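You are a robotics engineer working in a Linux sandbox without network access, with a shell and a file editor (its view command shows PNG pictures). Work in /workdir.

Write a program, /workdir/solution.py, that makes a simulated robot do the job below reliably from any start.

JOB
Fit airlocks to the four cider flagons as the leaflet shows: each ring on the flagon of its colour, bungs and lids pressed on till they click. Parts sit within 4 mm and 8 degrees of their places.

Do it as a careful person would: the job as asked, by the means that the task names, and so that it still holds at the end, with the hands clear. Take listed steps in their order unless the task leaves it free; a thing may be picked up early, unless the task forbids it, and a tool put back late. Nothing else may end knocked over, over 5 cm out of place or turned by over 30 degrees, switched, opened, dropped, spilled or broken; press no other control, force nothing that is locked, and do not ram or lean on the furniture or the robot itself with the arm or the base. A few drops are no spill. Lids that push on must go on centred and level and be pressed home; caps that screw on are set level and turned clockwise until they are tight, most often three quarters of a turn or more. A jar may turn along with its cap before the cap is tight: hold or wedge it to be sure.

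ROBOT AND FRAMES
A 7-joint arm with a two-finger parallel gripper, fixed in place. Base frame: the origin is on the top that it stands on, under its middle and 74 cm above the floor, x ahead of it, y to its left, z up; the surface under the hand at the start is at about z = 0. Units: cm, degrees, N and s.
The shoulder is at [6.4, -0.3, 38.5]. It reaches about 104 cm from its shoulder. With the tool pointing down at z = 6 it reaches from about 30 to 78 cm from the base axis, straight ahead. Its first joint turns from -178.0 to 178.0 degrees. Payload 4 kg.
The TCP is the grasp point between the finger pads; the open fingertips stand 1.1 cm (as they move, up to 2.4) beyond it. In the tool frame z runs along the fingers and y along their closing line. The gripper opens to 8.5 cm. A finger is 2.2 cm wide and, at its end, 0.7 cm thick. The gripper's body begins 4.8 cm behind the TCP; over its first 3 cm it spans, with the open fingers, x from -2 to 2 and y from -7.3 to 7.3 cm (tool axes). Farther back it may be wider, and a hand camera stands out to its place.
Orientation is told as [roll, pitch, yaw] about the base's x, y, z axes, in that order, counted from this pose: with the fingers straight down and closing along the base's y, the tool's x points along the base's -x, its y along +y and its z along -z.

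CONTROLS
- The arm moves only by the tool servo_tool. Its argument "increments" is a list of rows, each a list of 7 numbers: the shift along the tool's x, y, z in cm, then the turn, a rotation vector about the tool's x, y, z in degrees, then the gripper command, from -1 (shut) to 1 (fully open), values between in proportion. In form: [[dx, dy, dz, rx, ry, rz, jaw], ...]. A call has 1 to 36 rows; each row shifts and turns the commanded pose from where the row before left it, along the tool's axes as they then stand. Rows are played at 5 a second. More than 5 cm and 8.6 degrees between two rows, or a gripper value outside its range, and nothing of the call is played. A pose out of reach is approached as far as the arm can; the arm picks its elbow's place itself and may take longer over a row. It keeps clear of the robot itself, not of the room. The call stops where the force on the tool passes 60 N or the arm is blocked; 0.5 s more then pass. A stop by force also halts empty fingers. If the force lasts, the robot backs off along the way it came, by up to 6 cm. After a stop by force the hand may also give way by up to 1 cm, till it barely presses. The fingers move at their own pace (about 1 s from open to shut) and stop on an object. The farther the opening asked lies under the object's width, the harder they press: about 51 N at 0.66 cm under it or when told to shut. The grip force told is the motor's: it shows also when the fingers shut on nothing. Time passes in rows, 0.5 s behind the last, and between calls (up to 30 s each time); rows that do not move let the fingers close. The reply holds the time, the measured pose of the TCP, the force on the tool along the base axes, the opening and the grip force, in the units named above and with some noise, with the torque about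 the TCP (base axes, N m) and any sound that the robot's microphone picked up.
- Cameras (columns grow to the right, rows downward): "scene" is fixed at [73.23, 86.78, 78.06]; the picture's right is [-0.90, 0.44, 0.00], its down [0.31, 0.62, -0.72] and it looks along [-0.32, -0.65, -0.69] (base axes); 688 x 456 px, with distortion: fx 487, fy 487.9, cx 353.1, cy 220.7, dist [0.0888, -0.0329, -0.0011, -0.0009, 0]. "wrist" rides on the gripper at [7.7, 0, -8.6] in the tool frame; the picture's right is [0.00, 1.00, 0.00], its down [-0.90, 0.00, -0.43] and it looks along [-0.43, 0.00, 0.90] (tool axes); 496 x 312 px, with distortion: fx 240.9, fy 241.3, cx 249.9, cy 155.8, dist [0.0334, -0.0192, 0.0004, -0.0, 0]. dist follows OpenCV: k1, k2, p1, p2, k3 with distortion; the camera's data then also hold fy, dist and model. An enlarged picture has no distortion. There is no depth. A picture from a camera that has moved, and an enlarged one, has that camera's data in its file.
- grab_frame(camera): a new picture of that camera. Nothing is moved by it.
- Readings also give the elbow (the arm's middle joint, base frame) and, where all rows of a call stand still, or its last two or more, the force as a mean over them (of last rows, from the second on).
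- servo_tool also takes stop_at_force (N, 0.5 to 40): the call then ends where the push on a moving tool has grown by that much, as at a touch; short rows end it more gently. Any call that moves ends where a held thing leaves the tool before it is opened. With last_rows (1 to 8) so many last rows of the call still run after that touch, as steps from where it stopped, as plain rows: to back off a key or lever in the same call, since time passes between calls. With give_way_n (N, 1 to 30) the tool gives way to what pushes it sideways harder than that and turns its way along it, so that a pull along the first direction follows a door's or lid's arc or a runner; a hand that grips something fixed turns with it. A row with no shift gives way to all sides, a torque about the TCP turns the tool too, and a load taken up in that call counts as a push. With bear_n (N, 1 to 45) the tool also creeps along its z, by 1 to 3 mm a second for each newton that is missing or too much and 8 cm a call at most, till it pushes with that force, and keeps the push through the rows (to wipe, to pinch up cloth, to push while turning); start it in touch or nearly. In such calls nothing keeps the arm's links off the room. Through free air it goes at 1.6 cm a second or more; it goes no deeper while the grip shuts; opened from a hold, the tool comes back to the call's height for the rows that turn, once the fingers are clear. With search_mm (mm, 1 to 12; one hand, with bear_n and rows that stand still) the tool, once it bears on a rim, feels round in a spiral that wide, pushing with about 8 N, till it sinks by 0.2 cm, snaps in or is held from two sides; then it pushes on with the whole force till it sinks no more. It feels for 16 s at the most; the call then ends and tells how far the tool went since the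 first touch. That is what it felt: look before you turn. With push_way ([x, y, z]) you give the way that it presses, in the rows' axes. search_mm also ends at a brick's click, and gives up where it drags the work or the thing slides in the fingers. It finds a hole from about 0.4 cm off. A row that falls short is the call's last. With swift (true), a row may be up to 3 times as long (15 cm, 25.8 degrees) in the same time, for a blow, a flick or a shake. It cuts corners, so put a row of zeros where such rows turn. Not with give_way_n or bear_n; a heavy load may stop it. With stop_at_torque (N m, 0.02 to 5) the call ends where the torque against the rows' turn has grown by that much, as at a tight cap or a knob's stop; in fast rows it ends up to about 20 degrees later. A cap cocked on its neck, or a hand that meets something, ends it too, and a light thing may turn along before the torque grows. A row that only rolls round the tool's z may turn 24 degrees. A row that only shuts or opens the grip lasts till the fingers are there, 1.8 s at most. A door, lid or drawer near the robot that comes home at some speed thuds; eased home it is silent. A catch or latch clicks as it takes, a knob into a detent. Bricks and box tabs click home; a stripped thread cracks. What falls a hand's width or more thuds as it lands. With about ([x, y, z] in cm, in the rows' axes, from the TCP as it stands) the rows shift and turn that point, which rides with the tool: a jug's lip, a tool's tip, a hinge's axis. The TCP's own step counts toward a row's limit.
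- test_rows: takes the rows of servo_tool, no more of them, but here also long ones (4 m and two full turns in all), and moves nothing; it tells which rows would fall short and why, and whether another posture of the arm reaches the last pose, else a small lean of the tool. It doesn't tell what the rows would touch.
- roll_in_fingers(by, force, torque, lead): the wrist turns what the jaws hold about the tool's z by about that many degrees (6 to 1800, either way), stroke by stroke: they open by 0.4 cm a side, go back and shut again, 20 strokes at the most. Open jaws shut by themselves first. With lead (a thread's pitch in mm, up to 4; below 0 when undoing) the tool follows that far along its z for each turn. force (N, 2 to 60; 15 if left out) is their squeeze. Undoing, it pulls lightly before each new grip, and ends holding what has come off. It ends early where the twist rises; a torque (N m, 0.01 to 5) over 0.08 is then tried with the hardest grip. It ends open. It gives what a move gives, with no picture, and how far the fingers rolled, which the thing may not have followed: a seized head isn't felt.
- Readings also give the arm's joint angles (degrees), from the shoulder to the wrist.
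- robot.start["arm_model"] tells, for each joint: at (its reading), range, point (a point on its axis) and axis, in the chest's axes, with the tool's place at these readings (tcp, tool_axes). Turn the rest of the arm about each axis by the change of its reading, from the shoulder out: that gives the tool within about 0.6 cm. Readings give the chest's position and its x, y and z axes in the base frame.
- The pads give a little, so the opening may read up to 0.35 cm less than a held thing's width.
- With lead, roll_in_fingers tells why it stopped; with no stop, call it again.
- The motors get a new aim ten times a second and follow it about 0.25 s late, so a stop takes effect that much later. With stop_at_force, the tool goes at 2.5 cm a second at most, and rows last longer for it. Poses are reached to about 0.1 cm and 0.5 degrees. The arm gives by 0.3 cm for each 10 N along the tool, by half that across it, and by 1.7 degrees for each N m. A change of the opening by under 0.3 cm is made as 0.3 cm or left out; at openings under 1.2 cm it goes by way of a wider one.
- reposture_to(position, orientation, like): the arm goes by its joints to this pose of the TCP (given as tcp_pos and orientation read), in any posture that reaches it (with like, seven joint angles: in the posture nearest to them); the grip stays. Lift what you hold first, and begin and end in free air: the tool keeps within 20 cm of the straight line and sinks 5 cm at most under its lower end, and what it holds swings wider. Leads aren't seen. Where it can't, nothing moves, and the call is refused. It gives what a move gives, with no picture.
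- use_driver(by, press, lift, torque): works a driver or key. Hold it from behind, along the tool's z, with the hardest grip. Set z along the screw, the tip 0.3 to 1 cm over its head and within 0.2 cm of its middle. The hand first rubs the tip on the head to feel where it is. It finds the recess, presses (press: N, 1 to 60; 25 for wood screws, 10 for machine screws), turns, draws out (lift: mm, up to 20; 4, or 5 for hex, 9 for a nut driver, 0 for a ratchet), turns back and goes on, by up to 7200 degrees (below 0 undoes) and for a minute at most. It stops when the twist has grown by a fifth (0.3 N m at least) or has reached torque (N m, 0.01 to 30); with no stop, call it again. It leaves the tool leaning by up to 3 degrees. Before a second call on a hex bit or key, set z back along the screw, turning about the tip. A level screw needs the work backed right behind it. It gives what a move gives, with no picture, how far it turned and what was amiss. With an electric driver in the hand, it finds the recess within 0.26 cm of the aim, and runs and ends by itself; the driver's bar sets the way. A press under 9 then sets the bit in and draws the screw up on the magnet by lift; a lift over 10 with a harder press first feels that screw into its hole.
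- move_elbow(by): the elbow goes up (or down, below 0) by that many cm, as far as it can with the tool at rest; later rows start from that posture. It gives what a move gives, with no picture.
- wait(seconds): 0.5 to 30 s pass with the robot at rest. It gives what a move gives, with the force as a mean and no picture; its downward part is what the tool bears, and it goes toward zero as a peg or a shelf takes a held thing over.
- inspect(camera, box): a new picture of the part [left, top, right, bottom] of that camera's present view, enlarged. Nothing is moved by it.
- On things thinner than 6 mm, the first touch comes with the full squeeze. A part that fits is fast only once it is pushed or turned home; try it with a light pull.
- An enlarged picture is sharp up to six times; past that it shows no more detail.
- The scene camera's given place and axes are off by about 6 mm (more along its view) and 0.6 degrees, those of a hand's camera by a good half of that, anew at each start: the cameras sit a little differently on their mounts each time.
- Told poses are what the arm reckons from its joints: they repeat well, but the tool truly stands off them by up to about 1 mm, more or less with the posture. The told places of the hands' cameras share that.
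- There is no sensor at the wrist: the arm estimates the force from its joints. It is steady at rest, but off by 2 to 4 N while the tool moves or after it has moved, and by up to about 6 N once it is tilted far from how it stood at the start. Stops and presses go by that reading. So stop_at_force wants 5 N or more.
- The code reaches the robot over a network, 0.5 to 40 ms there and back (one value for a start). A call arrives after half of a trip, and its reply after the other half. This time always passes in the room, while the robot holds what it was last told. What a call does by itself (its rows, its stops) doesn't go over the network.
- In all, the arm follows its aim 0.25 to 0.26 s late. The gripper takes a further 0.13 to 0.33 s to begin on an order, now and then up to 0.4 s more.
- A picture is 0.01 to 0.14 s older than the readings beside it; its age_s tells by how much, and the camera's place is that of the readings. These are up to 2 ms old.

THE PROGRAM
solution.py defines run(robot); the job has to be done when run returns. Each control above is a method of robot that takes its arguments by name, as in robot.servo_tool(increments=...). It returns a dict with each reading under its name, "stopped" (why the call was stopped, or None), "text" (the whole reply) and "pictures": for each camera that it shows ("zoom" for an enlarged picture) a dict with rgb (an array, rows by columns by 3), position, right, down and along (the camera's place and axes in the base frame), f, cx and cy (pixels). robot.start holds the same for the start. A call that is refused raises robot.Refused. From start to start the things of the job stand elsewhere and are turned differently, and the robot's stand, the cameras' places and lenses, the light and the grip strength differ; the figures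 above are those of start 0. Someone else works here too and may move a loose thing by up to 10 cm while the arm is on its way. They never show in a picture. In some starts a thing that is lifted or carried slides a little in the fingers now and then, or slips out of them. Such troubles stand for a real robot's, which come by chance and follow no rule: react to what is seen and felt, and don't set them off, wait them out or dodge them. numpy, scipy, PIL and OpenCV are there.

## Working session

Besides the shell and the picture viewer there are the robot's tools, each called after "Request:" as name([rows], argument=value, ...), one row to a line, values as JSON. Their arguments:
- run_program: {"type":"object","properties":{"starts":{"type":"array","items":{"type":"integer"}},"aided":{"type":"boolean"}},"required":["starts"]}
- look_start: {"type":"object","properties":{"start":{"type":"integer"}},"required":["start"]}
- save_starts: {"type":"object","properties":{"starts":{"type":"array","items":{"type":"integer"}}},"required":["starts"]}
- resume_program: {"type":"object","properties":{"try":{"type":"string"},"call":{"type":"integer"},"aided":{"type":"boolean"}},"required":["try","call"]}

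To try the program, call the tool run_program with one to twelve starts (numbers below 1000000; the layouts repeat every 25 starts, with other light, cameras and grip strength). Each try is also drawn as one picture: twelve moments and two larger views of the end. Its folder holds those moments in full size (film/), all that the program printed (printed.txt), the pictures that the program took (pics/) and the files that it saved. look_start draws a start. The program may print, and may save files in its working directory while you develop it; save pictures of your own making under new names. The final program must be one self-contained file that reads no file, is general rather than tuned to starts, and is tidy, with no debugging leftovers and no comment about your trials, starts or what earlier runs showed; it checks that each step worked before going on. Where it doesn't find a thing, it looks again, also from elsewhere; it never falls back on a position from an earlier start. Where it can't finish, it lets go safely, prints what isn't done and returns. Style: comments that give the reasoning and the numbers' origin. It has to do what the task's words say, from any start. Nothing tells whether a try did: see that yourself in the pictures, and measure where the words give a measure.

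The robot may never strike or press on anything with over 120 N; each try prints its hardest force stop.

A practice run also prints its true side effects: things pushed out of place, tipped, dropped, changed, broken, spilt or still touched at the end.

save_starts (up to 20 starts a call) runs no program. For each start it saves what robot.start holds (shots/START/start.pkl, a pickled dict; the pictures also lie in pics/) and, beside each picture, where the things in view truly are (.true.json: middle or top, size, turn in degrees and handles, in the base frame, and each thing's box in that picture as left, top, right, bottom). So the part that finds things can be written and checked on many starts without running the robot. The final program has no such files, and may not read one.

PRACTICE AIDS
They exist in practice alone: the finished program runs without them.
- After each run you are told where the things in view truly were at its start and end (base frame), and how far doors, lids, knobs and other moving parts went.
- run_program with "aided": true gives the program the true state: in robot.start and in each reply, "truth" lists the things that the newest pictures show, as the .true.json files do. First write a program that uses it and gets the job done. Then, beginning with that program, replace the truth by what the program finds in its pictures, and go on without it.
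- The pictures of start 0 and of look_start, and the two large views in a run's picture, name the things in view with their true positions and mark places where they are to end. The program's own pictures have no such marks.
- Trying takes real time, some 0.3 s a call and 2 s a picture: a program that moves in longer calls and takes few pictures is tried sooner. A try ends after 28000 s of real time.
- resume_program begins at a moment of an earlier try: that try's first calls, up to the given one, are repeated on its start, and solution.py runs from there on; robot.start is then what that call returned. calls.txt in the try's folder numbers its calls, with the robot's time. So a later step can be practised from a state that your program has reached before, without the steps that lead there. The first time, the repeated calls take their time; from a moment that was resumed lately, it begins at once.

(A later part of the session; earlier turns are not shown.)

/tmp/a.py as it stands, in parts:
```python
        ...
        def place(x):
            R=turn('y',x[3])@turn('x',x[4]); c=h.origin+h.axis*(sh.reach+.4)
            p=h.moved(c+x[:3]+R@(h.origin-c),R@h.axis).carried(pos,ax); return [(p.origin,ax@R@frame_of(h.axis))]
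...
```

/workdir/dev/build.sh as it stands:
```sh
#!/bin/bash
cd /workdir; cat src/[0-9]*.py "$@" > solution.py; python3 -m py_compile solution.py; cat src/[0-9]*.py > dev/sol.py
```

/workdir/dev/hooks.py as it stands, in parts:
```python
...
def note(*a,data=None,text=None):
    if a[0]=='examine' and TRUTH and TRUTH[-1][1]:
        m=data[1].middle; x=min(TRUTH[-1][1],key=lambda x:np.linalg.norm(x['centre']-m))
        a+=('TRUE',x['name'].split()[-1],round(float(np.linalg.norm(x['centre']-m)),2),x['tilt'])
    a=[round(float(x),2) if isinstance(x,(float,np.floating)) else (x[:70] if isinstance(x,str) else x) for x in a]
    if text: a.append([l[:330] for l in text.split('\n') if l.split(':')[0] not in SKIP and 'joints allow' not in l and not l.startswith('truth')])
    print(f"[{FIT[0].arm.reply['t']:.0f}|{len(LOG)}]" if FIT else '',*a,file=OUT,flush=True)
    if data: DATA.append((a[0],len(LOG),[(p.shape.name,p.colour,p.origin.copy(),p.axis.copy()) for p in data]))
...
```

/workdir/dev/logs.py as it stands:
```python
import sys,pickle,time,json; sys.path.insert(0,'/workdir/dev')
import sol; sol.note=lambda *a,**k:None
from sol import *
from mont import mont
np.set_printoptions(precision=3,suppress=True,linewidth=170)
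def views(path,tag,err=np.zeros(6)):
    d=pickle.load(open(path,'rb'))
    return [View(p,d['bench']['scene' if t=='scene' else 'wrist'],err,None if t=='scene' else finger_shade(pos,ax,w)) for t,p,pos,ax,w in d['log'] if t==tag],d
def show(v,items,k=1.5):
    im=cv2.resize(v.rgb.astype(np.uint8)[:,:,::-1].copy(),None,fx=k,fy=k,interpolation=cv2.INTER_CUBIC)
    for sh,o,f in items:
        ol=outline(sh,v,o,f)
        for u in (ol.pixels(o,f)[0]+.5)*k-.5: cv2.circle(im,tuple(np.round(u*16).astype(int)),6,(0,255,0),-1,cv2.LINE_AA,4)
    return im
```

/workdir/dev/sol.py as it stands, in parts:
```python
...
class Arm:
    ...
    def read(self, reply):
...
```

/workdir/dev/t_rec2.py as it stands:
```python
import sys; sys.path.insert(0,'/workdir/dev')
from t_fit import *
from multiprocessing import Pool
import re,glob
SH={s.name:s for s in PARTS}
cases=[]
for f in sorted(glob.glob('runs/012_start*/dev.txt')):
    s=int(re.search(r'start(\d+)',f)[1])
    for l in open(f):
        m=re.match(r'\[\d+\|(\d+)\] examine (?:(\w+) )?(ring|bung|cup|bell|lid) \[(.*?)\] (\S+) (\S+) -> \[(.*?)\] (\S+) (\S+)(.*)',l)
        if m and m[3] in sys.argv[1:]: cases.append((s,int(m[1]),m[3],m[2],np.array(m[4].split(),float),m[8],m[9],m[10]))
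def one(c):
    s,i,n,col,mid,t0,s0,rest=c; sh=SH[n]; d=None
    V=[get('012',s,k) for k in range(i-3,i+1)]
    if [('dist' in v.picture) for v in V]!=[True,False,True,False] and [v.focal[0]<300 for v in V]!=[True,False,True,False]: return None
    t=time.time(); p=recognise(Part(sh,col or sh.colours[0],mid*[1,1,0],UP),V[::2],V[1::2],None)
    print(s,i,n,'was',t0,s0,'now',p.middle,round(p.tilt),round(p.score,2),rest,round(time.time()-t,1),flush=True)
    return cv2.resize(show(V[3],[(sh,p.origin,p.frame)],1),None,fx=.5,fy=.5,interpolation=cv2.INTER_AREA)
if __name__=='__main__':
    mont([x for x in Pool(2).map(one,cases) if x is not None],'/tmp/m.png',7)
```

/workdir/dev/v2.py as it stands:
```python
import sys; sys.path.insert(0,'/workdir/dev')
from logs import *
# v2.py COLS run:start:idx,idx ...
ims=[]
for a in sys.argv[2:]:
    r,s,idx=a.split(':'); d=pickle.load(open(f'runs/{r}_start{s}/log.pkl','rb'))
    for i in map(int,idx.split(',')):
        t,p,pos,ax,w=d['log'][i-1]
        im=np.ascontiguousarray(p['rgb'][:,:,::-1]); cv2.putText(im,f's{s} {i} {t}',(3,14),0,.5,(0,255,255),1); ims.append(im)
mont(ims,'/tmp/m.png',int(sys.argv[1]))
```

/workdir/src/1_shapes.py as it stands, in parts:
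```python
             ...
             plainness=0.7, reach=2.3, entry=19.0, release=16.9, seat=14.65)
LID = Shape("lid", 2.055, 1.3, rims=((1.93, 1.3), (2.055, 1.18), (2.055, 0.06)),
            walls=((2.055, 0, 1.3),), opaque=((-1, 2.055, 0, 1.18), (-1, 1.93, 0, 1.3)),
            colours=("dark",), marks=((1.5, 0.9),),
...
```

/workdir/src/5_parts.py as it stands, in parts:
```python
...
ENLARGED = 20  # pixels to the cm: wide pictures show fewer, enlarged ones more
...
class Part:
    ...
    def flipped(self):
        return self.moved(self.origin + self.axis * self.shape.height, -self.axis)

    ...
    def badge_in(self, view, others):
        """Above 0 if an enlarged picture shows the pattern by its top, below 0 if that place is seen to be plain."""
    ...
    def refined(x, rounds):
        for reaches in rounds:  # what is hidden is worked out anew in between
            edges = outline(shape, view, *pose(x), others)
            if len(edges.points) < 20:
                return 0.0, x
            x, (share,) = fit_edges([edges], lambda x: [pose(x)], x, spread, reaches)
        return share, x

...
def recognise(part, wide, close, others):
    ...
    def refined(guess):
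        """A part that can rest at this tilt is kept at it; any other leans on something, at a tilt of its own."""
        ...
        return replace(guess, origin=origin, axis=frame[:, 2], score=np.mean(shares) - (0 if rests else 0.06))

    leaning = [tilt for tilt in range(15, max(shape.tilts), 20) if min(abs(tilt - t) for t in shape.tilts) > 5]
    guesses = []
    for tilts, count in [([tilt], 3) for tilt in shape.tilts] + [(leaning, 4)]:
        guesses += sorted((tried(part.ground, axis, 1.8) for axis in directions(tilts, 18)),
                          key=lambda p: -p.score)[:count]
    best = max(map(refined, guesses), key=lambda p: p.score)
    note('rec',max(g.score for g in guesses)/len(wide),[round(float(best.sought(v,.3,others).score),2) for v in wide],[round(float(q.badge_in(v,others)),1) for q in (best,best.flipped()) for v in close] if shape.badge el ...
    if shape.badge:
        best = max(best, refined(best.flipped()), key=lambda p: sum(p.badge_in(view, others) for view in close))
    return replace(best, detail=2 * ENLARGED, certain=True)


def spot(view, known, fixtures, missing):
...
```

```bash
cd /workdir && python3 - <<'E'
def sub(f,a,b):
    s=open(f).read(); assert s.count(a)==1,(f,a,s.count(a)); open(f,'w').write(s.replace(a,b))
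s=open('src/5_parts.py').read()
i=s.index("    note('rec'"); j=s.index("    return replace(best, detail=2 * ENLARGED, certain=True)")
s=s[:i]+"""    if shape.badge:
        both = (best, refined(best.flipped()))
        note('rec',[(round(q.tilt),round(float(q.score),2),[round(float(q.badge_in(v,others)),1) for v in close]) for q in both])
        best = max(both, key=lambda p: p.score + 0.1 * sum(p.badge_in(view, others) for view in close))
"""+s[j:]
open('src/5_parts.py','w').write(s)
E
dev/build.sh dev/hooks.py; sed -i 's/^def one(c):/import sol; sol.note=lambda *a,**k: print("   ",*a)\ndef one(c):/; s/Pool(2)/Pool(1)/' dev/t_rec2.py; OMP_NUM_THREADS=1 python3 dev/t_rec2.py bell lid | cut -c1-130; python3 dev/v2.py 4 012:6:369,370,371,372,245,246,247,248
```

```text
    rec [(90, 0.9, [1.3, 1.2]), (90, 0.75, [-0.4, -0.8])]
12 157 bell was 89.65 0.75 now [ 45.755 -11.554   1.076] 90 0.9  3.1
    rec [(0, 0.96, [0.0, -1.4]), (180, 0.56, [0.0, 1.2])]
12 173 bell was 0.7 0.74 now [41.225 28.32   1.654] 0 0.96  3.1
    rec [(0, 0.99, [0.0, -0.9]), (180, 0.49, [0.0, 0.3])]
12 180 bell was 0.22 0.62 now [63.953 -3.237  1.652] 0 0.99  3.0
    rec [(0, 0.97, [1.6, -1.6]), (180, 0.84, [0.0, 0.0])]
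12 199 lid was 0.61 0.64 now [ 16.121 -29.167   0.65 ] 0 0.97  2.9
    rec [(0, 0.97, [1.5, -0.9]), (180, 0.92, [0.0, 0.0])]
12 203 lid was 0.97 0.63 now [  1.814 -30.114   0.65 ] 0 0.97  3.2
    rec [(0, 0.8, [-2.1, 0.5]), (180, 0.51, [0.0, 0.0])]
12 228 lid was 179.77 0.53 now [  0.17  -28.033   0.65 ] 0 0.8  3.3
    rec [(90, 0.74, [0.0, 1.0]), (91, 0.67, [0.0, 0.0])]
12 236 lid was 90.11 0.71 now [ 17.547 -43.906   2.055] 90 0.74  3.3
    rec [(0, 0.97, [1.4, 0.2]), (180, 0.96, [0.0, 0.0])]
3 202 lid was 0.85 0.69 now [58.035 -5.899  0.65 ] 0 0.97  TRUE lid 0.2 0 3.2
    rec [(1, 0.7, [-2.0, 0.7]), (179, 0.61, [0.0, 0.0])]
3 217 lid was 179.49 0.45 now [ 48.752 -13.317   0.655] 179 0.61  TRUE ring 20.03 0 3.5
    rec [(90, 0.21, [0.0, 0.0]), (90, 0.15, [0.0, 0.0])]
3 221 lid was 89.99 0.18 now [ -4.081 -25.752   2.056] 90 0.21  TRUE ring 54.31 0 3.3
    rec [(90, 0.14, [0.0, 0.0]), (90, 0.16, [0.0, 0.0])]
3 225 lid was 89.93 0.14 now [  7.856 -40.711   2.056] 90 0.16  TRUE ring 55.44 0 3.5
    rec [(85, 0.2, [0.0, -1.6]), (99, 0.22, [0.0, 0.0])]
3 229 lid was 98.42 0.19 now [ 13.085 -42.812   2.116] 99 0.22  TRUE ring 54.05 0 3.4
    rec [(90, 0.21, [0.0, -1.1]), (90, 0.16, [0.0, 0.0])]
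3 233 lid was 95.81 0.08 now [ 22.353 -52.029   2.057] 90 0.16  TRUE ring 58.35 0 3.3
    rec [(111, 0.23, [0.0, 0.0]), (61, 0.07, [-1.7, -1.5])]
3 237 lid was 90.11 0.07 now [ 24.093 -55.676   2.108] 111 0.23  TRUE ring 59.98 0 3.2
    rec [(90, 0.18, [0.0, 0.0]), (90, 0.12, [0.0, 0.0])]
3 241 lid was 89.92 0.13 now [  8.49  -38.063   2.055] 90 0.18  TRUE ring 52.87 0 3.2
    rec [(90, 0.15, [0.0, -1.4]), (90, 0.14, [0.0, 0.0])]
3 245 lid was 89.4 0.26 now [ -0.703 -28.749   2.059] 90 0.14  TRUE ring 52.8 0 3.2
    rec [(90, 0.15, [0.0, -1.0]), (90, 0.11, [0.0, 0.0])]
3 249 lid was 90.38 0.11 now [ 16.112 -45.642   2.058] 90 0.11  TRUE ring 54.96 0 3.1
    rec [(87, 0.25, [0.0, -1.3]), (93, 0.12, [0.0, 0.0])]
3 253 lid was 92.64 0.1 now [ 20.027 -49.444   2.083] 93 0.12  TRUE ring 56.98 0 3.2
    rec [(120, 0.21, [0.0, 0.0]), (60, 0.01, [-1.5, 0.0])]
3 275 lid was 121.25 0.15 now [ 4.024 35.325  2.04 ] 120 0.21  TRUE ring 51.03 0 3.2
    rec [(90, 0.15, [0.0, 0.0]), (90, 0.13, [0.0, 0.0])]
3 281 lid was 89.72 0.13 now [37.614 69.918  2.056] 90 0.15  TRUE bell 39.19 0 3.1
    rec [(90, 0.24, [0.0, 0.0]), (90, 0.2, [0.0, 0.0])]
3 290 lid was 89.9 0.2 now [54.78  70.658  2.056] 90 0.24  TRUE bell 29.54 0 3.1
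    rec [(92, 0.32, [0.0, 0.0]), (88, 0.15, [0.0, 0.0])]
3 315 lid was 90.05 0.23 now [19.19  32.628  2.073] 92 0.32  TRUE ring 38.63 0 3.2
    rec [(90, 0.11, [0.0, 0.0]), (90, 0.08, [0.0, 0.0])]
3 325 lid was 90.0 0.11 now [-1.555 29.552  2.055] 90 0.11  TRUE ring 51.93 0 3.1
    rec [(90, 0.88, [1.4, 1.0]), (91, 0.74, [-0.1, 0.1])]
30 173 bell was 89.48 0.74 now [ 35.837 -15.634   1.075] 90 0.88  TRUE bell 0.22 90 3.0
    rec [(0, 0.57, [1.9, 1.9]), (180, 0.55, [0.0, 0.0])]
30 205 lid was 0.1 0.87 now [19.441 -7.622  0.65 ] 0 0.57  TRUE lid 0.27 0 3.0
    rec [(0, 0.94, [1.5, 1.4]), (180, 0.91, [0.0, 0.0])]
30 218 lid was 0.24 0.92 now [19.547 -7.453  0.65 ] 0 0.94  TRUE lid 0.36 0 3.0
    rec [(0, 0.95, [1.6, 0.7]), (180, 0.86, [0.0, 0.0])]
30 225 lid was 0.27 0.66 now [ 47.245 -16.288   0.65 ] 0 0.95  TRUE lid 0.25 0 3.0
    rec [(0, 1.0, [0.0, -0.5]), (180, 0.51, [0.0, 0.9])]
6 248 bell was 4.35 0.61 now [59.719 19.697  1.655] 0 1.0  TRUE bell 0.1 0 3.0
    rec [(0, 1.0, [0.0, -0.5]), (180, 0.52, [0.0, 0.0])]
6 252 bell was 0.11 0.59 now [ 51.626 -19.079   1.652] 0 1.0  TRUE bell 0.09 0 3.1
    rec [(90, 0.85, [1.2, 0.7]), (90, 0.7, [-0.4, -0.3])]
6 259 bell was 89.96 0.69 now [61.817  7.886  1.071] 90 0.85  TRUE bell 0.23 90 2.9
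    rec [(90, 0.89, [1.1, 0.8]), (90, 0.85, [-0.5, -0.3])]
6 266 bell was 90.48 0.76 now [61.177  8.272  1.071] 90 0.89  TRUE bell 0.2 90 3.0
    rec [(90, 0.29, [-1.3, -1.2]), (90, 0.23, [0.4, -1.3])]
6 275 bell was 86.86 0.26 now [45.749 27.238  1.07 ] 90 0.23  TRUE bell 15.82 0 3.3
    rec [(90, 0.84, [1.1, 0.5]), (89, 0.68, [-0.4, -0.5])]
6 294 bell was 89.44 0.66 now [36.226 34.055  1.074] 90 0.84  TRUE bell 0.13 90 3.1
    rec [(180, 0.93, [0.0, 1.4]), (0, 0.3, [0.0, 0.6])]
6 298 bell was 179.76 0.4 now [39.53  33.264  1.65 ] 180 0.93  TRUE bell 0.45 180 3.3
    rec [(90, 0.82, [1.0, 0.7]), (90, 0.76, [-0.6, -0.5])]
6 310 bell was 88.34 0.7 now [31.561 41.453  1.069] 90 0.82  TRUE bell 0.12 90 3.2
    rec [(180, 0.96, [0.0, 1.3]), (0, 0.33, [0.0, -0.7])]
6 314 bell was 9.07 0.37 now [39.518 33.179  1.65 ] 180 0.96  TRUE bell 0.25 180 3.3
    rec [(90, 0.75, [1.0, 0.1]), (90, 0.62, [-0.5, -0.6])]
6 327 bell was 89.72 0.64 now [32.032 41.006  1.074] 90 0.75  TRUE bell 0.15 90 3.3
    rec [(180, 0.98, [0.0, 1.5]), (0, 0.68, [0.0, 1.0])]
6 331 bell was 89.98 0.36 now [39.551 33.298  1.65 ] 180 0.98  TRUE bell 0.89 180 3.2
    rec [(90, 0.16, [-1.4, -1.2]), (90, 0.12, [-1.3, -1.2])]
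6 351 bell was 90.05 0.17 now [42.197 28.656  1.066] 90 0.16  TRUE bell 2.12 180 3.5
    rec [(180, 0.94, [0.0, 0.9]), (0, 0.31, [0.0, -0.2])]
6 355 bell was 164.31 0.35 now [39.451 33.216  1.65 ] 180 0.94  TRUE bell 0.32 180 3.4
    rec [(180, 0.97, [0.0, 1.1]), (0, 0.34, [0.0, 1.4])]
6 372 bell was 89.92 0.37 now [39.443 33.276  1.65 ] 180 0.97  TRUE bell 1.08 180 3.5
    rec [(180, 0.94, [0.0, 0.8]), (0, 0.42, [0.0, -1.1])]
6 403 bell was 11.69 0.44 now [39.452 33.197  1.65 ] 180 0.94  TRUE bell 0.24 180 3.5
    rec [(90, 0.82, [1.2, 0.1]), (90, 0.66, [-0.6, -0.8])]
8 250 bell was 89.78 0.5 now [ 39.459 -30.452   1.077] 90 0.82  TRUE bell 0.11 90 3.5
    rec [(90, 0.75, [-0.1, -0.5]), (90, 0.74, [1.2, 1.0])]
8 254 bell was 89.1 0.54 now [40.122 -7.922  1.072] 90 0.74  TRUE bell 0.23 90 3.5
    rec [(180, 0.96, [0.0, 1.5]), (0, 0.32, [0.0, -0.5])]
8 265 bell was 8.47 0.37 now [46.572 19.169  1.65 ] 180 0.96  TRUE bell 0.26 180 3.5
    rec [(90, 0.82, [1.0, 0.6]), (90, 0.77, [-0.3, -0.2])]
8 273 bell was 90.45 0.73 now [ 39.453 -30.526   1.067] 90 0.82  TRUE bell 0.22 90 3.3
    rec [(90, 0.84, [1.2, 1.1]), (90, 0.78, [-0.3, -0.6])]
8 280 bell was 90.05 0.68 now [ 39.395 -31.054   1.078] 90 0.84  TRUE bell 0.24 89 3.3
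    rec [(90, 0.84, [-0.3, -0.1]), (90, 0.75, [0.0, 1.3])]
8 289 bell was 90.01 0.43 now [ 26.892 -31.99    1.074] 90 0.75  TRUE bell 0.11 90 3.3
    rec [(180, 0.98, [0.0, 1.5]), (0, 0.33, [0.0, -0.4])]
8 299 bell was 6.42 0.38 now [46.549 19.206  1.65 ] 180 0.98  TRUE bell 0.24 180 3.4
    rec [(160, 0.38, [0.0, 0.0]), (25, 0.36, [-0.1, -0.2])]
9 216 lid was 141.13 0.44 now [17.827 -6.516  1.275] 160 0.38  TRUE lid 0.34 24 3.6
    rec [(0, 0.73, [-1.5, 0.4]), (180, 0.53, [0.0, 0.0])]
9 225 lid was 179.22 0.53 now [43.923 -5.059  0.65 ] 0 0.73  TRUE lid 14.24 0 3.5
    rec [(180, 0.97, [0.0, 0.0]), (0, 0.93, [1.5, 1.2])]
9 229 lid was 0.52 0.76 now [56.979  0.259  0.65 ] 0 0.93  TRUE lid 0.1 0 3.5
    rec [(25, 0.77, [1.3, 1.4]), (156, 0.63, [0.0, 0.0])]
9 233 lid was 24.42 0.52 now [17.787 -6.413  1.395] 25 0.77  TRUE lid 0.63 24 3.6
    rec [(24, 0.78, [1.4, 1.3]), (156, 0.62, [0.0, 0.0])]
9 239 lid was 34.05 0.4 now [17.773 -6.428  1.384] 24 0.78  TRUE lid 0.43 24 3.5
    rec [(180, 0.8, [0.0, 0.0]), (0, 0.79, [-1.5, -1.1])]
9 261 lid was 179.8 0.79 now [44.74  -5.446  0.655] 180 0.8  TRUE ring 20.61 0 3.5
    rec [(180, 0.9, [0.0, 0.0]), (0, 0.75, [-1.6, -0.6])]
9 273 lid was 179.75 0.74 now [31.567 41.395  0.651] 180 0.9  TRUE bell 19.66 0 3.5
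    rec [(91, 0.47, [0.0, 0.0]), (89, 0.37, [-0.2, -0.0])]
9 281 lid was 90.93 0.47 now [17.941 -6.973  2.062] 91 0.47  TRUE lid 0.9 24 3.5
    rec [(90, 0.84, [0.0, 1.2]), (90, 0.72, [0.0, 0.0])]
9 290 lid was 90.51 0.74 now [47.429 50.723  2.055] 90 0.84  TRUE ring 24.48 0 3.5
    rec [(156, 0.77, [0.0, 0.0]), (24, 0.84, [1.4, 1.4])]
9 314 lid was 23.83 0.86 now [17.821 -6.233  1.375] 24 0.84  TRUE lid 0.29 24 3.4
```

View /tmp/m.png

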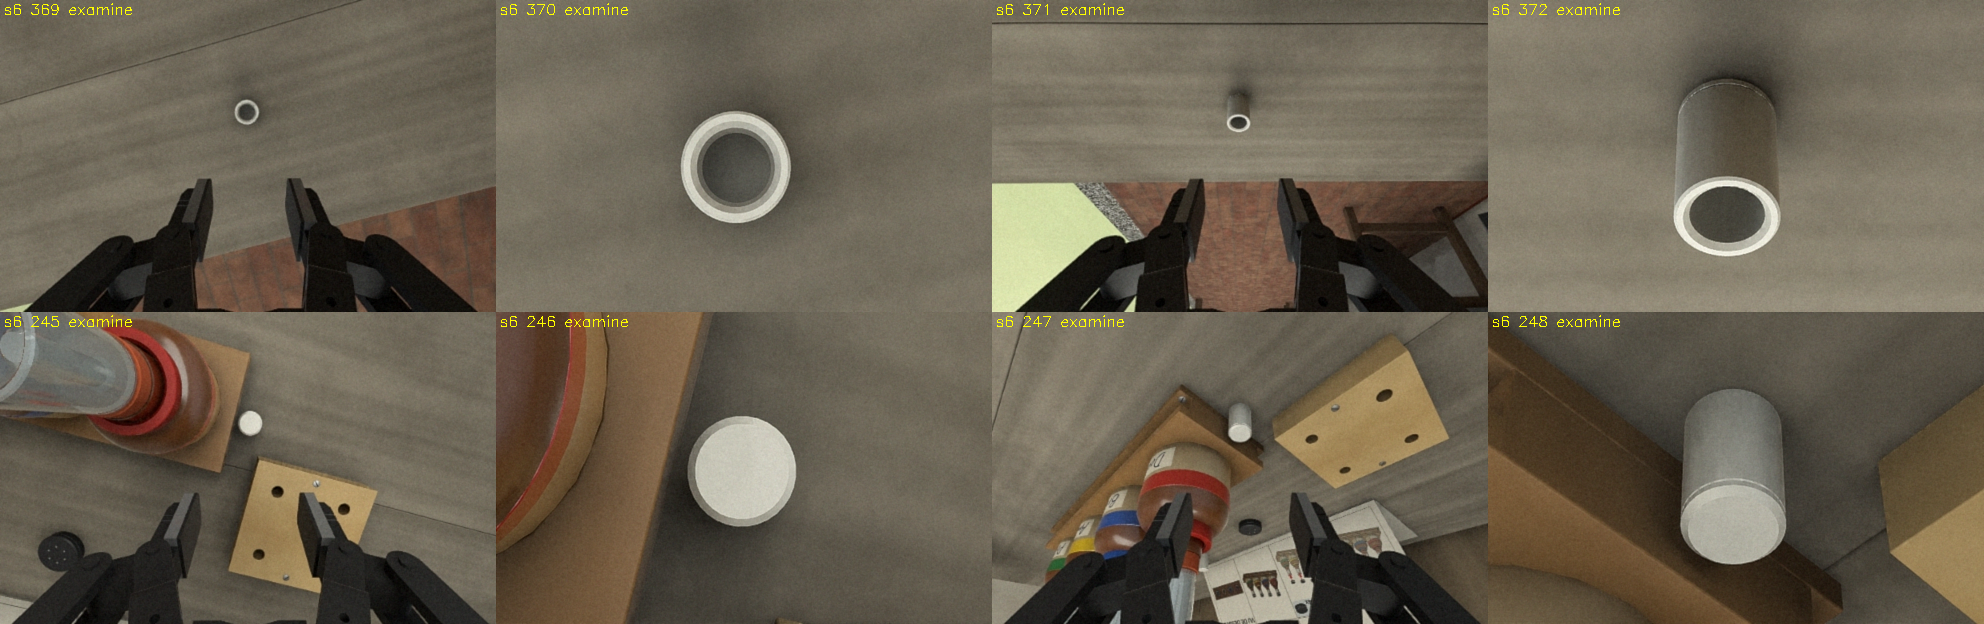

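```bash
cd /workdir && python3 dev/v2.py 4 012:12:226,228 012:9:223,225,259,261,271,273
```

```text
(no output)
```

View /tmp/m.png

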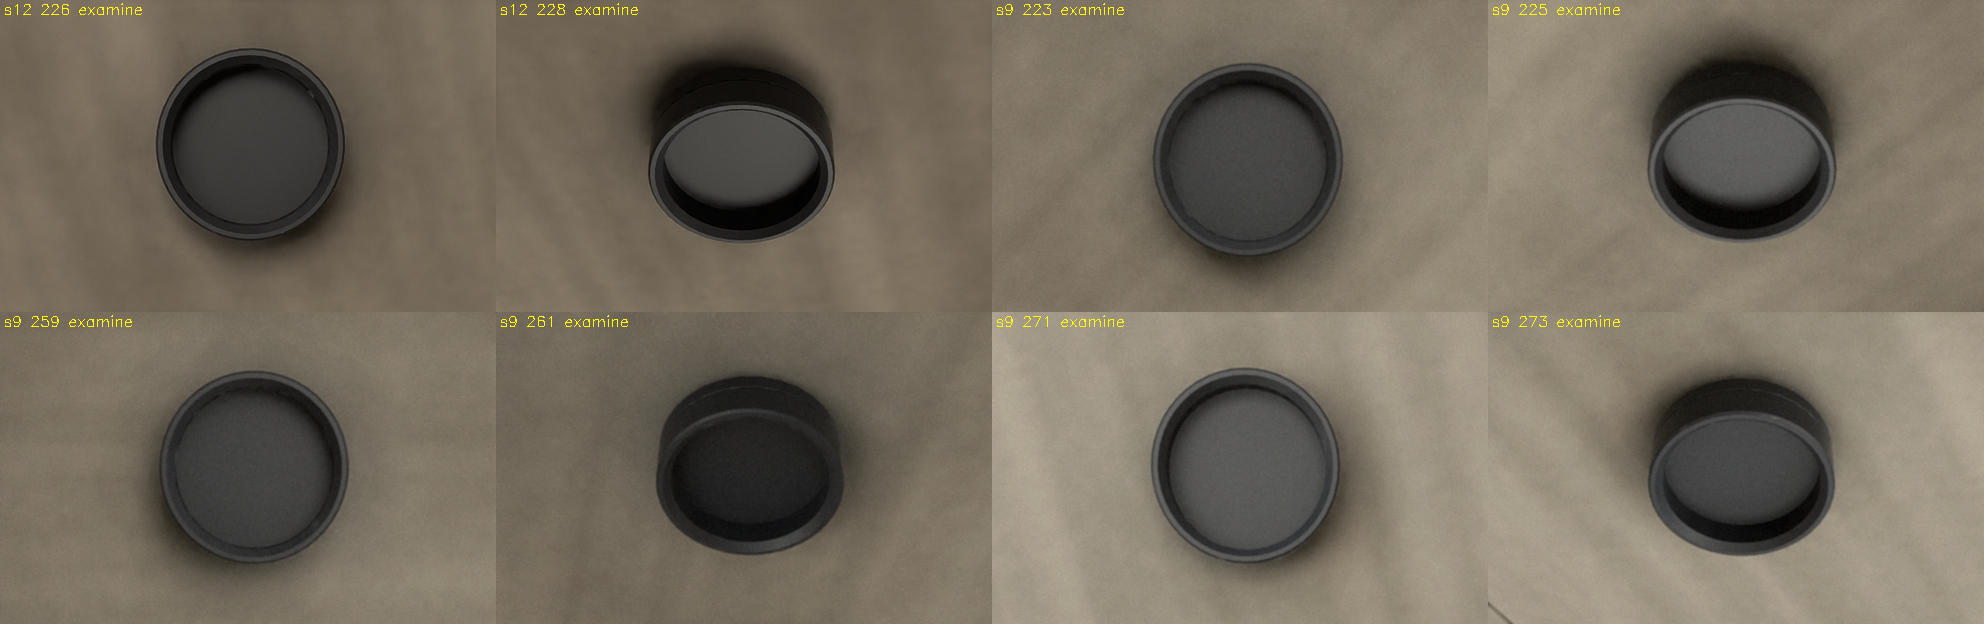

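```bash
cd /workdir && cat > dev/ed.py <<'E'
def sub(f,a,b):
    f='/workdir/src/'+f; s=open(f).read(); assert s.count(a)==1,(f,a,s.count(a)); open(f,'w').write(s.replace(a,b))
E
python3 - <<'E'
import sys; sys.path.insert(0,'dev')
from ed import sub
sub('1_shapes.py',"""rims=((1.93, 1.3), (2.055, 1.18), (2.055, 0.06)),
            walls=((2.055, 0, 1.3),), opaque=((-1, 2.055, 0, 1.18), (-1, 1.93, 0, 1.3)),""","""rims=((1.93, 1.3), (2.055, 1.18), (2.055, 0.06), (1.9, 0)),
            walls=((2.055, 0, 1.3),), opaque=((-1, 2.055, 0, 1.18), (-1, 1.93, 0, 1.3)),""")
sub('5_parts.py',"""        best = max(both, key=lambda p: p.score + 0.1 * sum(p.badge_in(view, others) for view in close))
""","""        # The picture from above counts most: in a slanted one, other edges get into the badge's place.
        best = max(both, key=lambda p: p.score + sum(w * p.badge_in(v, others) for w, v in zip((0.3, 0.08), close)))
""")
E
dev/build.sh dev/hooks.py; sed -i 's/^import sol; sol.note.*//; s/Pool(1)/Pool(2)/; s/if m and m\[3\] in sys.argv\[1:\]:/if m and m[3] in sys.argv[1:] and float(m[9])>.3:/' dev/t_rec2.py; OMP_NUM_THREADS=1 python3 dev/t_rec2.py lid ring bung cup| cut -c1-130 | sort -k3,3 -k1,2
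```

```text
12 116 bung was 71.02 0.74 now [ 36.943 -32.758   1.661] 71 0.83  3.4
12 81 bung was 179.96 0.51 now [52.856 -3.894  1.453] 180 0.63  3.3
12 98 bung was 71.53 0.81 now [36.943 32.384  1.65 ] 71 0.82  3.4
3 76 bung was 65.53 0.41 now [82.41  59.222  1.714] 67 0.47  TRUE bung 0.23 71 3.5
6 113 bung was 71.29 0.62 now [47.194 42.202  1.653] 71 0.75  TRUE bung 0.13 72 3.4
6 125 bung was 158.72 0.48 now [ 54.58  -18.945   1.97 ] 159 0.52  TRUE bung 0.16 161 3.6
6 180 bung was 158.26 0.54 now [ 54.553 -18.989   1.901] 162 0.65  TRUE bung 0.19 161 3.6
6 188 bung was 179.43 0.52 now [47.783 41.832  1.45 ] 180 0.69  3.6
6 196 bung was 71.23 0.66 now [ 24.58  -37.652   1.653] 71 0.84  TRUE bung 0.16 72 3.3
6 56 bung was 71.07 0.82 now [62.48  -0.692  1.655] 71 0.83  TRUE bung 0.08 72 3.3
6 66 bung was 160.81 0.53 now [ 54.634 -19.012   1.924] 161 0.64  TRUE bung 0.14 161 3.5
6 76 bung was 179.88 0.57 now [35.313 16.8    1.457] 179 0.62  TRUE bung 0.22 180 3.6
6 90 bung was 0.22 0.91 now [59.337 32.459  1.45 ] 0 0.92  TRUE bung 0.14 0 3.4
6 99 bung was 70.81 0.62 now [51.929 32.952  1.662] 71 0.75  TRUE bung 0.17 71 3.4
8 58 bung was 0.24 0.9 now [63.018 57.359  1.45 ] 0 0.93  TRUE bung 0.17 0 3.4
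8 79 bung was 70.8 0.68 now [55.95  49.27   1.663] 71 0.79  TRUE bung 0.21 71 3.4
9 53 bung was 0.09 0.9 now [53.123 40.708  1.45 ] 0 0.92  TRUE bung 0.13 0 3.2
9 60 bung was 70.89 0.7 now [64.835 42.41   1.661] 71 0.89  TRUE bung 11.92 0 3.2
9 74 bung was 0.01 0.89 now [53.075 40.753  1.45 ] 0 0.93  TRUE bung 0.15 0 3.3
3 141 cup was 90.18 0.66 now [67.628 33.621  1.704] 90 0.72  TRUE cup 0.19 90 3.8
3 168 cup was 89.71 0.66 now [ 42.9   -18.992   1.702] 90 0.74  TRUE cup 0.24 90 3.9
6 207 cup was 89.94 0.62 now [41.918 25.817  1.706] 90 0.7  TRUE cup 0.21 90 3.6
6 218 cup was 88.92 0.66 now [65.363 44.585  1.706] 90 0.71  TRUE cup 0.12 90 3.6
6 238 cup was 89.91 0.71 now [45.944 51.041  1.702] 90 0.72  TRUE cup 0.11 90 3.5
8 132 cup was 89.56 0.64 now [85.913 45.321  1.709] 90 0.75  TRUE cup 0.19 90 3.8
8 136 cup was 89.64 0.69 now [82.712 57.368  1.709] 90 0.62  TRUE cup 0.32 90 3.6
8 144 cup was 90.24 0.7 now [37.496 32.237  1.716] 90 0.73  TRUE cup 0.14 90 3.5
8 151 cup was 89.88 0.74 now [44.125 18.212  1.711] 89 0.72  TRUE cup 0.21 90 3.7
8 162 cup was 89.96 0.56 now [82.697 57.355  1.708] 90 0.57  TRUE cup 0.15 90 3.7
8 166 cup was 89.59 0.66 now [82.732 57.361  1.702] 90 0.65  TRUE cup 0.3 90 3.7
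8 170 cup was 89.45 0.67 now [82.71  57.351  1.702] 90 0.62  TRUE cup 0.29 90 3.8
8 174 cup was 89.49 0.67 now [82.696 57.352  1.702] 90 0.65  TRUE cup 0.32 90 3.8
8 178 cup was 89.23 0.6 now [82.73  57.361  1.701] 90 0.64  TRUE cup 0.31 90 3.8
8 182 cup was 89.43 0.64 now [82.719 57.35   1.701] 90 0.63  TRUE cup 0.31 90 3.7
8 186 cup was 89.35 0.6 now [82.729 57.361  1.702] 90 0.64  TRUE cup 0.31 90 3.6
8 190 cup was 89.41 0.59 now [82.702 57.352  1.703] 90 0.65  TRUE cup 0.3 90 3.6
8 194 cup was 89.41 0.63 now [82.715 57.362  1.702] 90 0.65  TRUE cup 0.31 90 3.5
8 198 cup was 89.4 0.64 now [82.699 57.366  1.712] 90 0.66  TRUE cup 0.3 90 3.4
8 202 cup was 89.43 0.58 now [82.684 57.346  1.716] 90 0.67  TRUE cup 0.29 90 3.8
8 206 cup was 89.36 0.62 now [82.725 57.345  1.701] 90 0.65  TRUE cup 0.31 90 3.7
8 210 cup was 89.64 0.63 now [82.66  57.358  1.706] 90 0.64  TRUE cup 0.32 90 3.6
8 214 cup was 89.41 0.61 now [82.688 57.353  1.702] 90 0.66  TRUE cup 0.32 90 3.7
8 218 cup was 89.39 0.61 now [82.705 57.333  1.716] 90 0.64  TRUE cup 0.32 90 3.6
8 222 cup was 89.36 0.64 now [82.723 57.356  1.701] 90 0.64  TRUE cup 0.31 90 3.6
8 226 cup was 89.64 0.58 now [82.707 57.364  1.701] 90 0.66  TRUE cup 0.3 90 3.5
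8 230 cup was 89.51 0.64 now [82.701 57.37   1.701] 90 0.65  TRUE cup 0.31 90 3.5
8 234 cup was 89.49 0.69 now [82.722 57.374  1.7  ] 90 0.63  TRUE cup 0.34 90 3.4
8 92 cup was 88.99 0.75 now [55.697  2.714  1.719] 89 0.76  TRUE cup 0.14 90 4.0
9 114 cup was 89.52 0.62 now [33.535 42.345  1.705] 90 0.66  TRUE cup 0.18 90 3.6
9 121 cup was 90.2 0.67 now [35.271 45.206  1.701] 90 0.71  TRUE cup 0.2 90 3.5
9 128 cup was 90.13 0.62 now [42.031 41.738  1.703] 90 0.66  TRUE cup 0.23 90 3.5
9 87 cup was 89.58 0.68 now [37.448 24.32   1.712] 89 0.74  TRUE cup 0.21 90 3.4
9 91 cup was 179.72 0.7 now [45.111 42.35   3.9  ] 180 0.75  TRUE cup 0.13 180 3.7
12 199 lid was 0.61 0.64 now [ 16.121 -29.167   0.65 ] 0 0.97  3.7
12 203 lid was 0.97 0.63 now [  1.814 -30.113   0.65 ] 0 0.96  3.8
12 228 lid was 179.77 0.53 now [  0.137 -28.076   0.651] 180 0.91  3.6
12 236 lid was 90.11 0.71 now [ 17.551 -43.906   2.055] 90 0.77  3.6
3 202 lid was 0.85 0.69 now [58.034 -5.898  0.653] 0 0.97  TRUE lid 0.2 0 4.1
3 217 lid was 179.49 0.45 now [ 48.747 -13.17    0.651] 180 0.88  TRUE ring 20.03 0 3.6
30 205 lid was 0.1 0.87 now [19.445 -7.622  0.654] 0 0.57  TRUE lid 0.27 0 3.7
30 218 lid was 0.24 0.92 now [19.547 -7.458  0.656] 0 0.93  TRUE lid 0.36 0 3.4
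30 225 lid was 0.27 0.66 now [ 47.245 -16.289   0.65 ] 0 0.95  TRUE lid 0.25 0 3.6
9 216 lid was 141.13 0.44 now [17.813 -6.21   1.376] 24 0.85  TRUE lid 0.34 24 3.5
9 225 lid was 179.22 0.53 now [43.924 -5.099  0.655] 180 0.85  TRUE lid 14.24 0 3.5
9 229 lid was 0.52 0.76 now [56.979  0.259  0.65 ] 0 0.93  TRUE lid 0.1 0 3.7
9 233 lid was 24.42 0.52 now [17.787 -6.413  1.395] 25 0.77  TRUE lid 0.63 24 3.8
9 239 lid was 34.05 0.4 now [17.773 -6.428  1.384] 24 0.78  TRUE lid 0.43 24 3.6
9 261 lid was 179.8 0.79 now [44.762 -5.286  0.653] 180 0.91  TRUE ring 20.61 0 3.4
9 273 lid was 179.75 0.74 now [31.567 41.394  0.65 ] 180 0.91  TRUE bell 19.66 0 3.4
9 281 lid was 90.93 0.47 now [17.956 -6.993  2.068] 91 0.41  TRUE lid 0.9 24 3.7
9 290 lid was 90.51 0.74 now [47.433 50.72   2.055] 90 0.86  TRUE ring 24.48 0 3.6
9 314 lid was 23.83 0.86 now [17.821 -6.233  1.375] 24 0.85  TRUE lid 0.29 24 3.6
12 22 ring was 0.62 0.67 now [ 33.057 -20.897   0.6  ] 0 0.86  TRUE ring 0.28 0 3.0
12 44 ring was 0.76 0.66 now [  8.205 -27.467   0.6  ] 0 0.85  2.9
12 51 ring was 0.77 0.68 now [ 33.284 -21.27    0.6  ] 0 0.87  2.8
3 22 ring was 0.79 0.66 now [48.326 -7.792  0.6  ] 0 0.86  TRUE ring 0.3 0 2.8
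3 34 ring was 0.21 0.75 now [ 35.098 -14.764   0.6  ] 0 0.89  TRUE ring 0.26 0 3.0
6 22 ring was 0.39 0.85 now [ 22.274 -18.495   0.6  ] 0 0.87  TRUE ring 0.24 0 2.8
6 44 ring was 0.45 0.83 now [ 23.38  -18.219   0.6  ] 0 0.86  TRUE ring 0.22 0 2.8
8 22 ring was 0.44 0.76 now [48.165 22.793  0.6  ] 0 0.93  TRUE ring 0.21 0 2.9
```

```bash
cd /workdir && grep -h -B3 "didn't get" runs/012_start*/dev.txt | cut -c1-190 | grep -v "^\[.*rec " | tail -50; sed -n 322,356p runs/012_start6/dev.txt | cut -c1-260
```

```text
[1708|188] plan lid [19.56 -7.39  0.65] 0.0 1.01 12.97
[1718|190] hover lid [19.56 -7.39 -0.  ] [ 0.02 -0.01  0.  ] [ 0. -0.  1.] 0.93 1.48
[1729|190] grip None [-0.5   0.   -0.87] [-0.27 -1.24  2.16] 3.6 0.0 [-1.2  0.5  0.9]
[1732|191] TROUBLE the fingers didn't get the lid [ 18.46 -14.94  14.77] []
--
[1893|211] plan lid [19.41 -7.62  0.62] 0.1 0.87 12.38
[1906|213] hover lid [19.41 -7.62 -0.03] [0.19 0.23 0.  ] [-0.  0.  1.] 0.88 1.4
[1916|213] grip None [-0.5   0.   -0.87] [-0.02 -0.99  1.49] 3.53 0.2 [-0.1  1.   0.8]
[1920|214] TROUBLE the fingers didn't get the lid [ 18.71 -14.67  14.1 ] []
--
[1926|218] plan lid [19.56 -7.45  0.64] 0.24 0.92 14.14
[1933|220] hover lid [19.56 -7.45 -0.01] [0.   0.03 0.  ] [ 0. -0.  1.] 0.95 1.51
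[1944|220] grip None [-0.5   0.   -0.87] [-0.05 -0.95  1.64] 3.53 0.0 [-1.6  0.5 -1.2]
[1948|221] TROUBLE the fingers didn't get the lid [ 18.62 -14.7   14.21] []
--
[2405|302] plan bell [36.21 33.98  1.16] 89.44 0.66 7.72
[2414|304] hover bell [37.8  33.55  1.15] [ 0.03  0.01 -0.  ] [-0.97  0.25  0.01] 0.88 -0.24
[2424|304] grip None [ 0.71  0.   -0.71] [ 0.06 -0.03  0.05] 1.56 0.0 [0.7 1.9 1.5]
[2428|305] TROUBLE the fingers didn't get the bell [33.2  34.74 12.6 ] ['stops so far: 1, the hardest at 63 N']
--
[2494|320] plan bell [31.57 41.49  1.19] 88.34 0.7 7.87
[2501|322] hover bell [30.67 40.1   1.14] [-0.06  0.01  0.  ] [0.55 0.83 0.03] 0.84 -0.67
[2511|322] grip None [ 0.79  0.   -0.61] [0.02 0.16 0.25] 1.56 0.6 [-1.6  1.7  0.9]
[2515|323] TROUBLE the fingers didn't get the bell [33.31 43.88 12.77] ['stops so far: 1, the hardest at 63 N']
--
[1836|273] plan bell [ 39.48 -30.49   1.31] 90.45 0.73 8.57
[1853|275] hover bell [ 38.54 -31.85   1.32] [ 0.08  0.03 -0.  ] [ 0.56  0.83 -0.01] 0.76 -0.26
[1864|275] grip None [ 0.71  0.   -0.71] [ 0.04 -0.03 -0.07] 1.6 0.1 [-2.1 -0.4  0.8]
[1868|276] TROUBLE the fingers didn't get the bell [ 41.28 -27.8   12.41] []
--
[393|46] plan bung [47.81 47.64  1.45] 0.0 1.0 0.26
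[399|48] hover bung [47.81 47.64  0.  ] [0.06 0.   0.  ] [ 0. -0.  1.] 0.99 
[409|48] grip None [ 0.  0. -1.] [0.03 0.01 0.01] 2.8 0.0 [-1.2 -1.1  1.1]
[413|49] TROUBLE the fingers didn't get the bung [47.88 47.61 13.92] []
[2162|266] plan bell [61.28  8.27  1.16] 90.48 0.76 9.17
[2167|268] hover bell [59.63  8.33  1.18] [-0.04 -0.05 -0.  ] [ 1.   -0.04 -0.01] 0.85 -0.92
[2178|268] grip None [ 0.92  0.   -0.38] [ 0.04  0.06 -0.07] 2.05 27.0 [ 2.3 -1.2 -0.5]
[2186|269] target 8 -1.5 [0.11 0.02 0.  ] 0.89
[2190|270] held bell [-0.17  0.19  0.32] 1.67 0.9 2.05
[2197|270] down stop [-0.01 -0.04  0.58] [ 0.1 -0.5 -1.6] 2.05 4
[2201|271] fitted bell [ 0.1  -0.17  0.28] [-0.02  0.01  1.  ] 0.57
[2201|271] TROUBLE the bell isn't home [55.07 12.83 30.04] []
[2213|275] rec 0.06 [0.11, 0.03] [0.2, -1.2, -1.3, -1.3]
[2213|275] examine bell [47.02 29.2   1.07] 90.0 0.64 -> [45.72 27.27  1.07] 86.86 0.26 TRUE bell 15.82 0
[2213|275] search [55.07 12.83  0.  ]
[2213|275] search [54.5  20.57  0.  ]
[2213|275] search [66.52  8.55  0.  ]
[2224|276] search [41.77  7.84  0.  ]
[2224|276] search [53.79 -4.18  0.  ]
[2228|277] search [42.47 32.59  0.  ]
[2236|278] search [67.22 33.3   0.  ]
[2243|279] plan bell [ 26.2  -14.71   1.65] 0.0 1.09 2.04
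[2252|281] hover bell [ 26.2  -14.71  -0.  ] [0.15 0.03 0.  ] [ 0. -0.  1.] 0.98 0.0
[2262|281] grip None [-0.26  0.   -0.97] [ 0.02 -0.01 -0.03] 2.09 27.8 [ 2.  -0.2  0.9]
[2274|282] target 4 -1.5 [-0.14 -0.01 -0.01] 0.74
[2276|283] held bell [-0.05 -0.08 -0.22] 2.41 0.81 2.09
[2283|283] down stop [0.08 0.02 2.02] [ 0.2 -0.6  0.6] 2.05 4
[2286|284] target 4 -1.5 [-0.03 -0.02 -0.  ] 0.74
[2289|285] held bell [-0.17  0.01  0.08] 15.19 0.47 2.05
[2289|285] held bell [-0.33  0.02 -2.31] 5.31 0.9 2.05
[2296|285] down stop [0.15 0.06 2.74] [-0.1  0.1  1.3] 2.05 4
[2299|286] target 4 -1.5 [0.01 0.01 0.  ] 0.94
[2302|287] held bell [-0.32 -0.07 -1.29] 0.26 0.83 2.05
[2308|287] down stop [0.23 0.19 3.52] [ 1.  -0.1  3.7] 2.05 4
[2312|288] target 4 -1.5 [0.01 0.03 0.  ] 0.94
[2315|289] held bell [ 0.85 -0.03  0.02] 23.53 0.61 2.05
[2321|289] down stop [ 0.22 -0.    3.85] [-0.7  0.1  3.6] 2.05 4
[2322|289] TROUBLE the bell doesn't go on [53.31 15.15 24.13] ['stops so far: 1, the hardest at 63 N']
[2322|290] held bell [0.03 0.04 0.12] 0.17 0.63 2.05
```

```bash
cd /workdir && ls runs/012_start6; head -c 600 runs/012_start6/calls.txt; echo; grep -n -i "stop" runs/012_start6/calls.txt | grep -v stop_at | head -5 | cut -c1-300; grep -n "stops so far" runs/012_start6/dev.txt | head -2 | cut -c1-250; grep -n "TROUBLE" runs/012_start6/dev.txt | cut -c1-200 | sed -n 1,30p
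```

```text
calls.txt
dev.txt
film
film.png
log.pkl
pics
printed.txt
solution.py
1 7.6 s servo_tool
2 7.6 s grab_frame
3 17.1 s servo_tool
4 18.5 s servo_tool
5 18.5 s grab_frame
6 25.3 s servo_tool
7 25.3 s grab_frame
8 30.5 s servo_tool
9 30.5 s grab_frame
10 38.3 s servo_tool
11 41.8 s servo_tool
12 41.8 s grab_frame
13 49.0 s servo_tool
14 49.0 s grab_frame
15 54.0 s servo_tool
16 54.0 s grab_frame
17 57.6 s servo_tool
18 57.6 s grab_frame
19 63.3 s servo_tool
20 63.4 s grab_frame
21 67.5 s servo_tool
22 67.6 s grab_frame
23 72.5 s servo_tool
24 72.5 s grab_frame
25 76.5 s servo_tool
26 76.5 s grab_frame
27 83.5 s servo_tool
28 83.5 s grab_frame
29 87.5 s servo_tool
30
355:[2322|289] TROUBLE the bell doesn't go on [53.31 15.15 24.13] ['stops so far: 1, the hardest at 63 N']
371:[2428|305] TROUBLE the fingers didn't get the bell [33.2  34.74 12.6 ] ['stops so far: 1, the hardest at 63 N']
8:[132|17] TROUBLE the part has left the fingers [ 22.16 -17.86  22.07] []
38:[325|39] TROUBLE the part has left the fingers [ 23.55 -18.97  17.13] []
53:[408|51] TROUBLE the part has left the fingers [49.56 -1.07 18.61] []
61:[448|58] TROUBLE the part has left the fingers [51.82 -1.01 22.79] []
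74:[498|68] TROUBLE the part has left the fingers [51.9  19.76 22.02] []
100:[614|85] TROUBLE the part has left the fingers [59.12 32.31 13.86] []
110:[654|92] TROUBLE the part has left the fingers [55.52 18.4  22.13] []
151:[924|121] TROUBLE the bung isn't as it was seen before [ 53.88 -18.34  12.88] []
194:[1295|157] TROUBLE there is no clear way for the hand [23.17 38.28 42.04] []
262:[1800|213] TROUBLE the part has left the fingers [60.88 38.83 28.4 ] ['heard: thud', 'stopped in row 6: the held thing left the tool; the commanded pose is now the measured one']
290:[1975|233] TROUBLE the part has left the fingers [50.11 45.19 10.72] ['stopped in row 8: the held thing left the tool; the commanded pose is now the measured one']
311:[2117|254] TROUBLE the part has left the fingers [56.04  3.25 23.51] ['heard: thud', 'stopped in row 14: the held thing left the tool; the commanded pose is now the measured one']
318:[2150|261] TROUBLE the part has left the fingers [60.23  7.    9.59] ['stopped in row 5: the held thing left the tool; the commanded pose is now the measured one']
329:[2201|271] TROUBLE the bell isn't home [55.07 12.83 30.04] []
355:[2322|289] TROUBLE the bell doesn't go on [53.31 15.15 24.13] ['stops so far: 1, the hardest at 63 N']
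371:[2428|305] TROUBLE the fingers didn't get the bell [33.2  34.74 12.6 ] ['stops so far: 1, the hardest at 63 N']
386:[2515|323] TROUBLE the fingers didn't get the bell [33.31 43.88 12.77] ['stops so far: 1, the hardest at 63 N']
410:[2663|345] TROUBLE the part has left the fingers [52.85 13.45 28.57] ['heard: thud', 'stops so far: 1, the hardest at 63 N']
472:[3148|398] TROUBLE there is no clear way for the hand [22.48 38.63 42.01] ['stops so far: 1, the hardest at 63 N']
```

```bash
cd /workdir && python3 dev/v2.py 4 012:6:269,270,271,282,283,285,287,289
```

```text
(no output)
```

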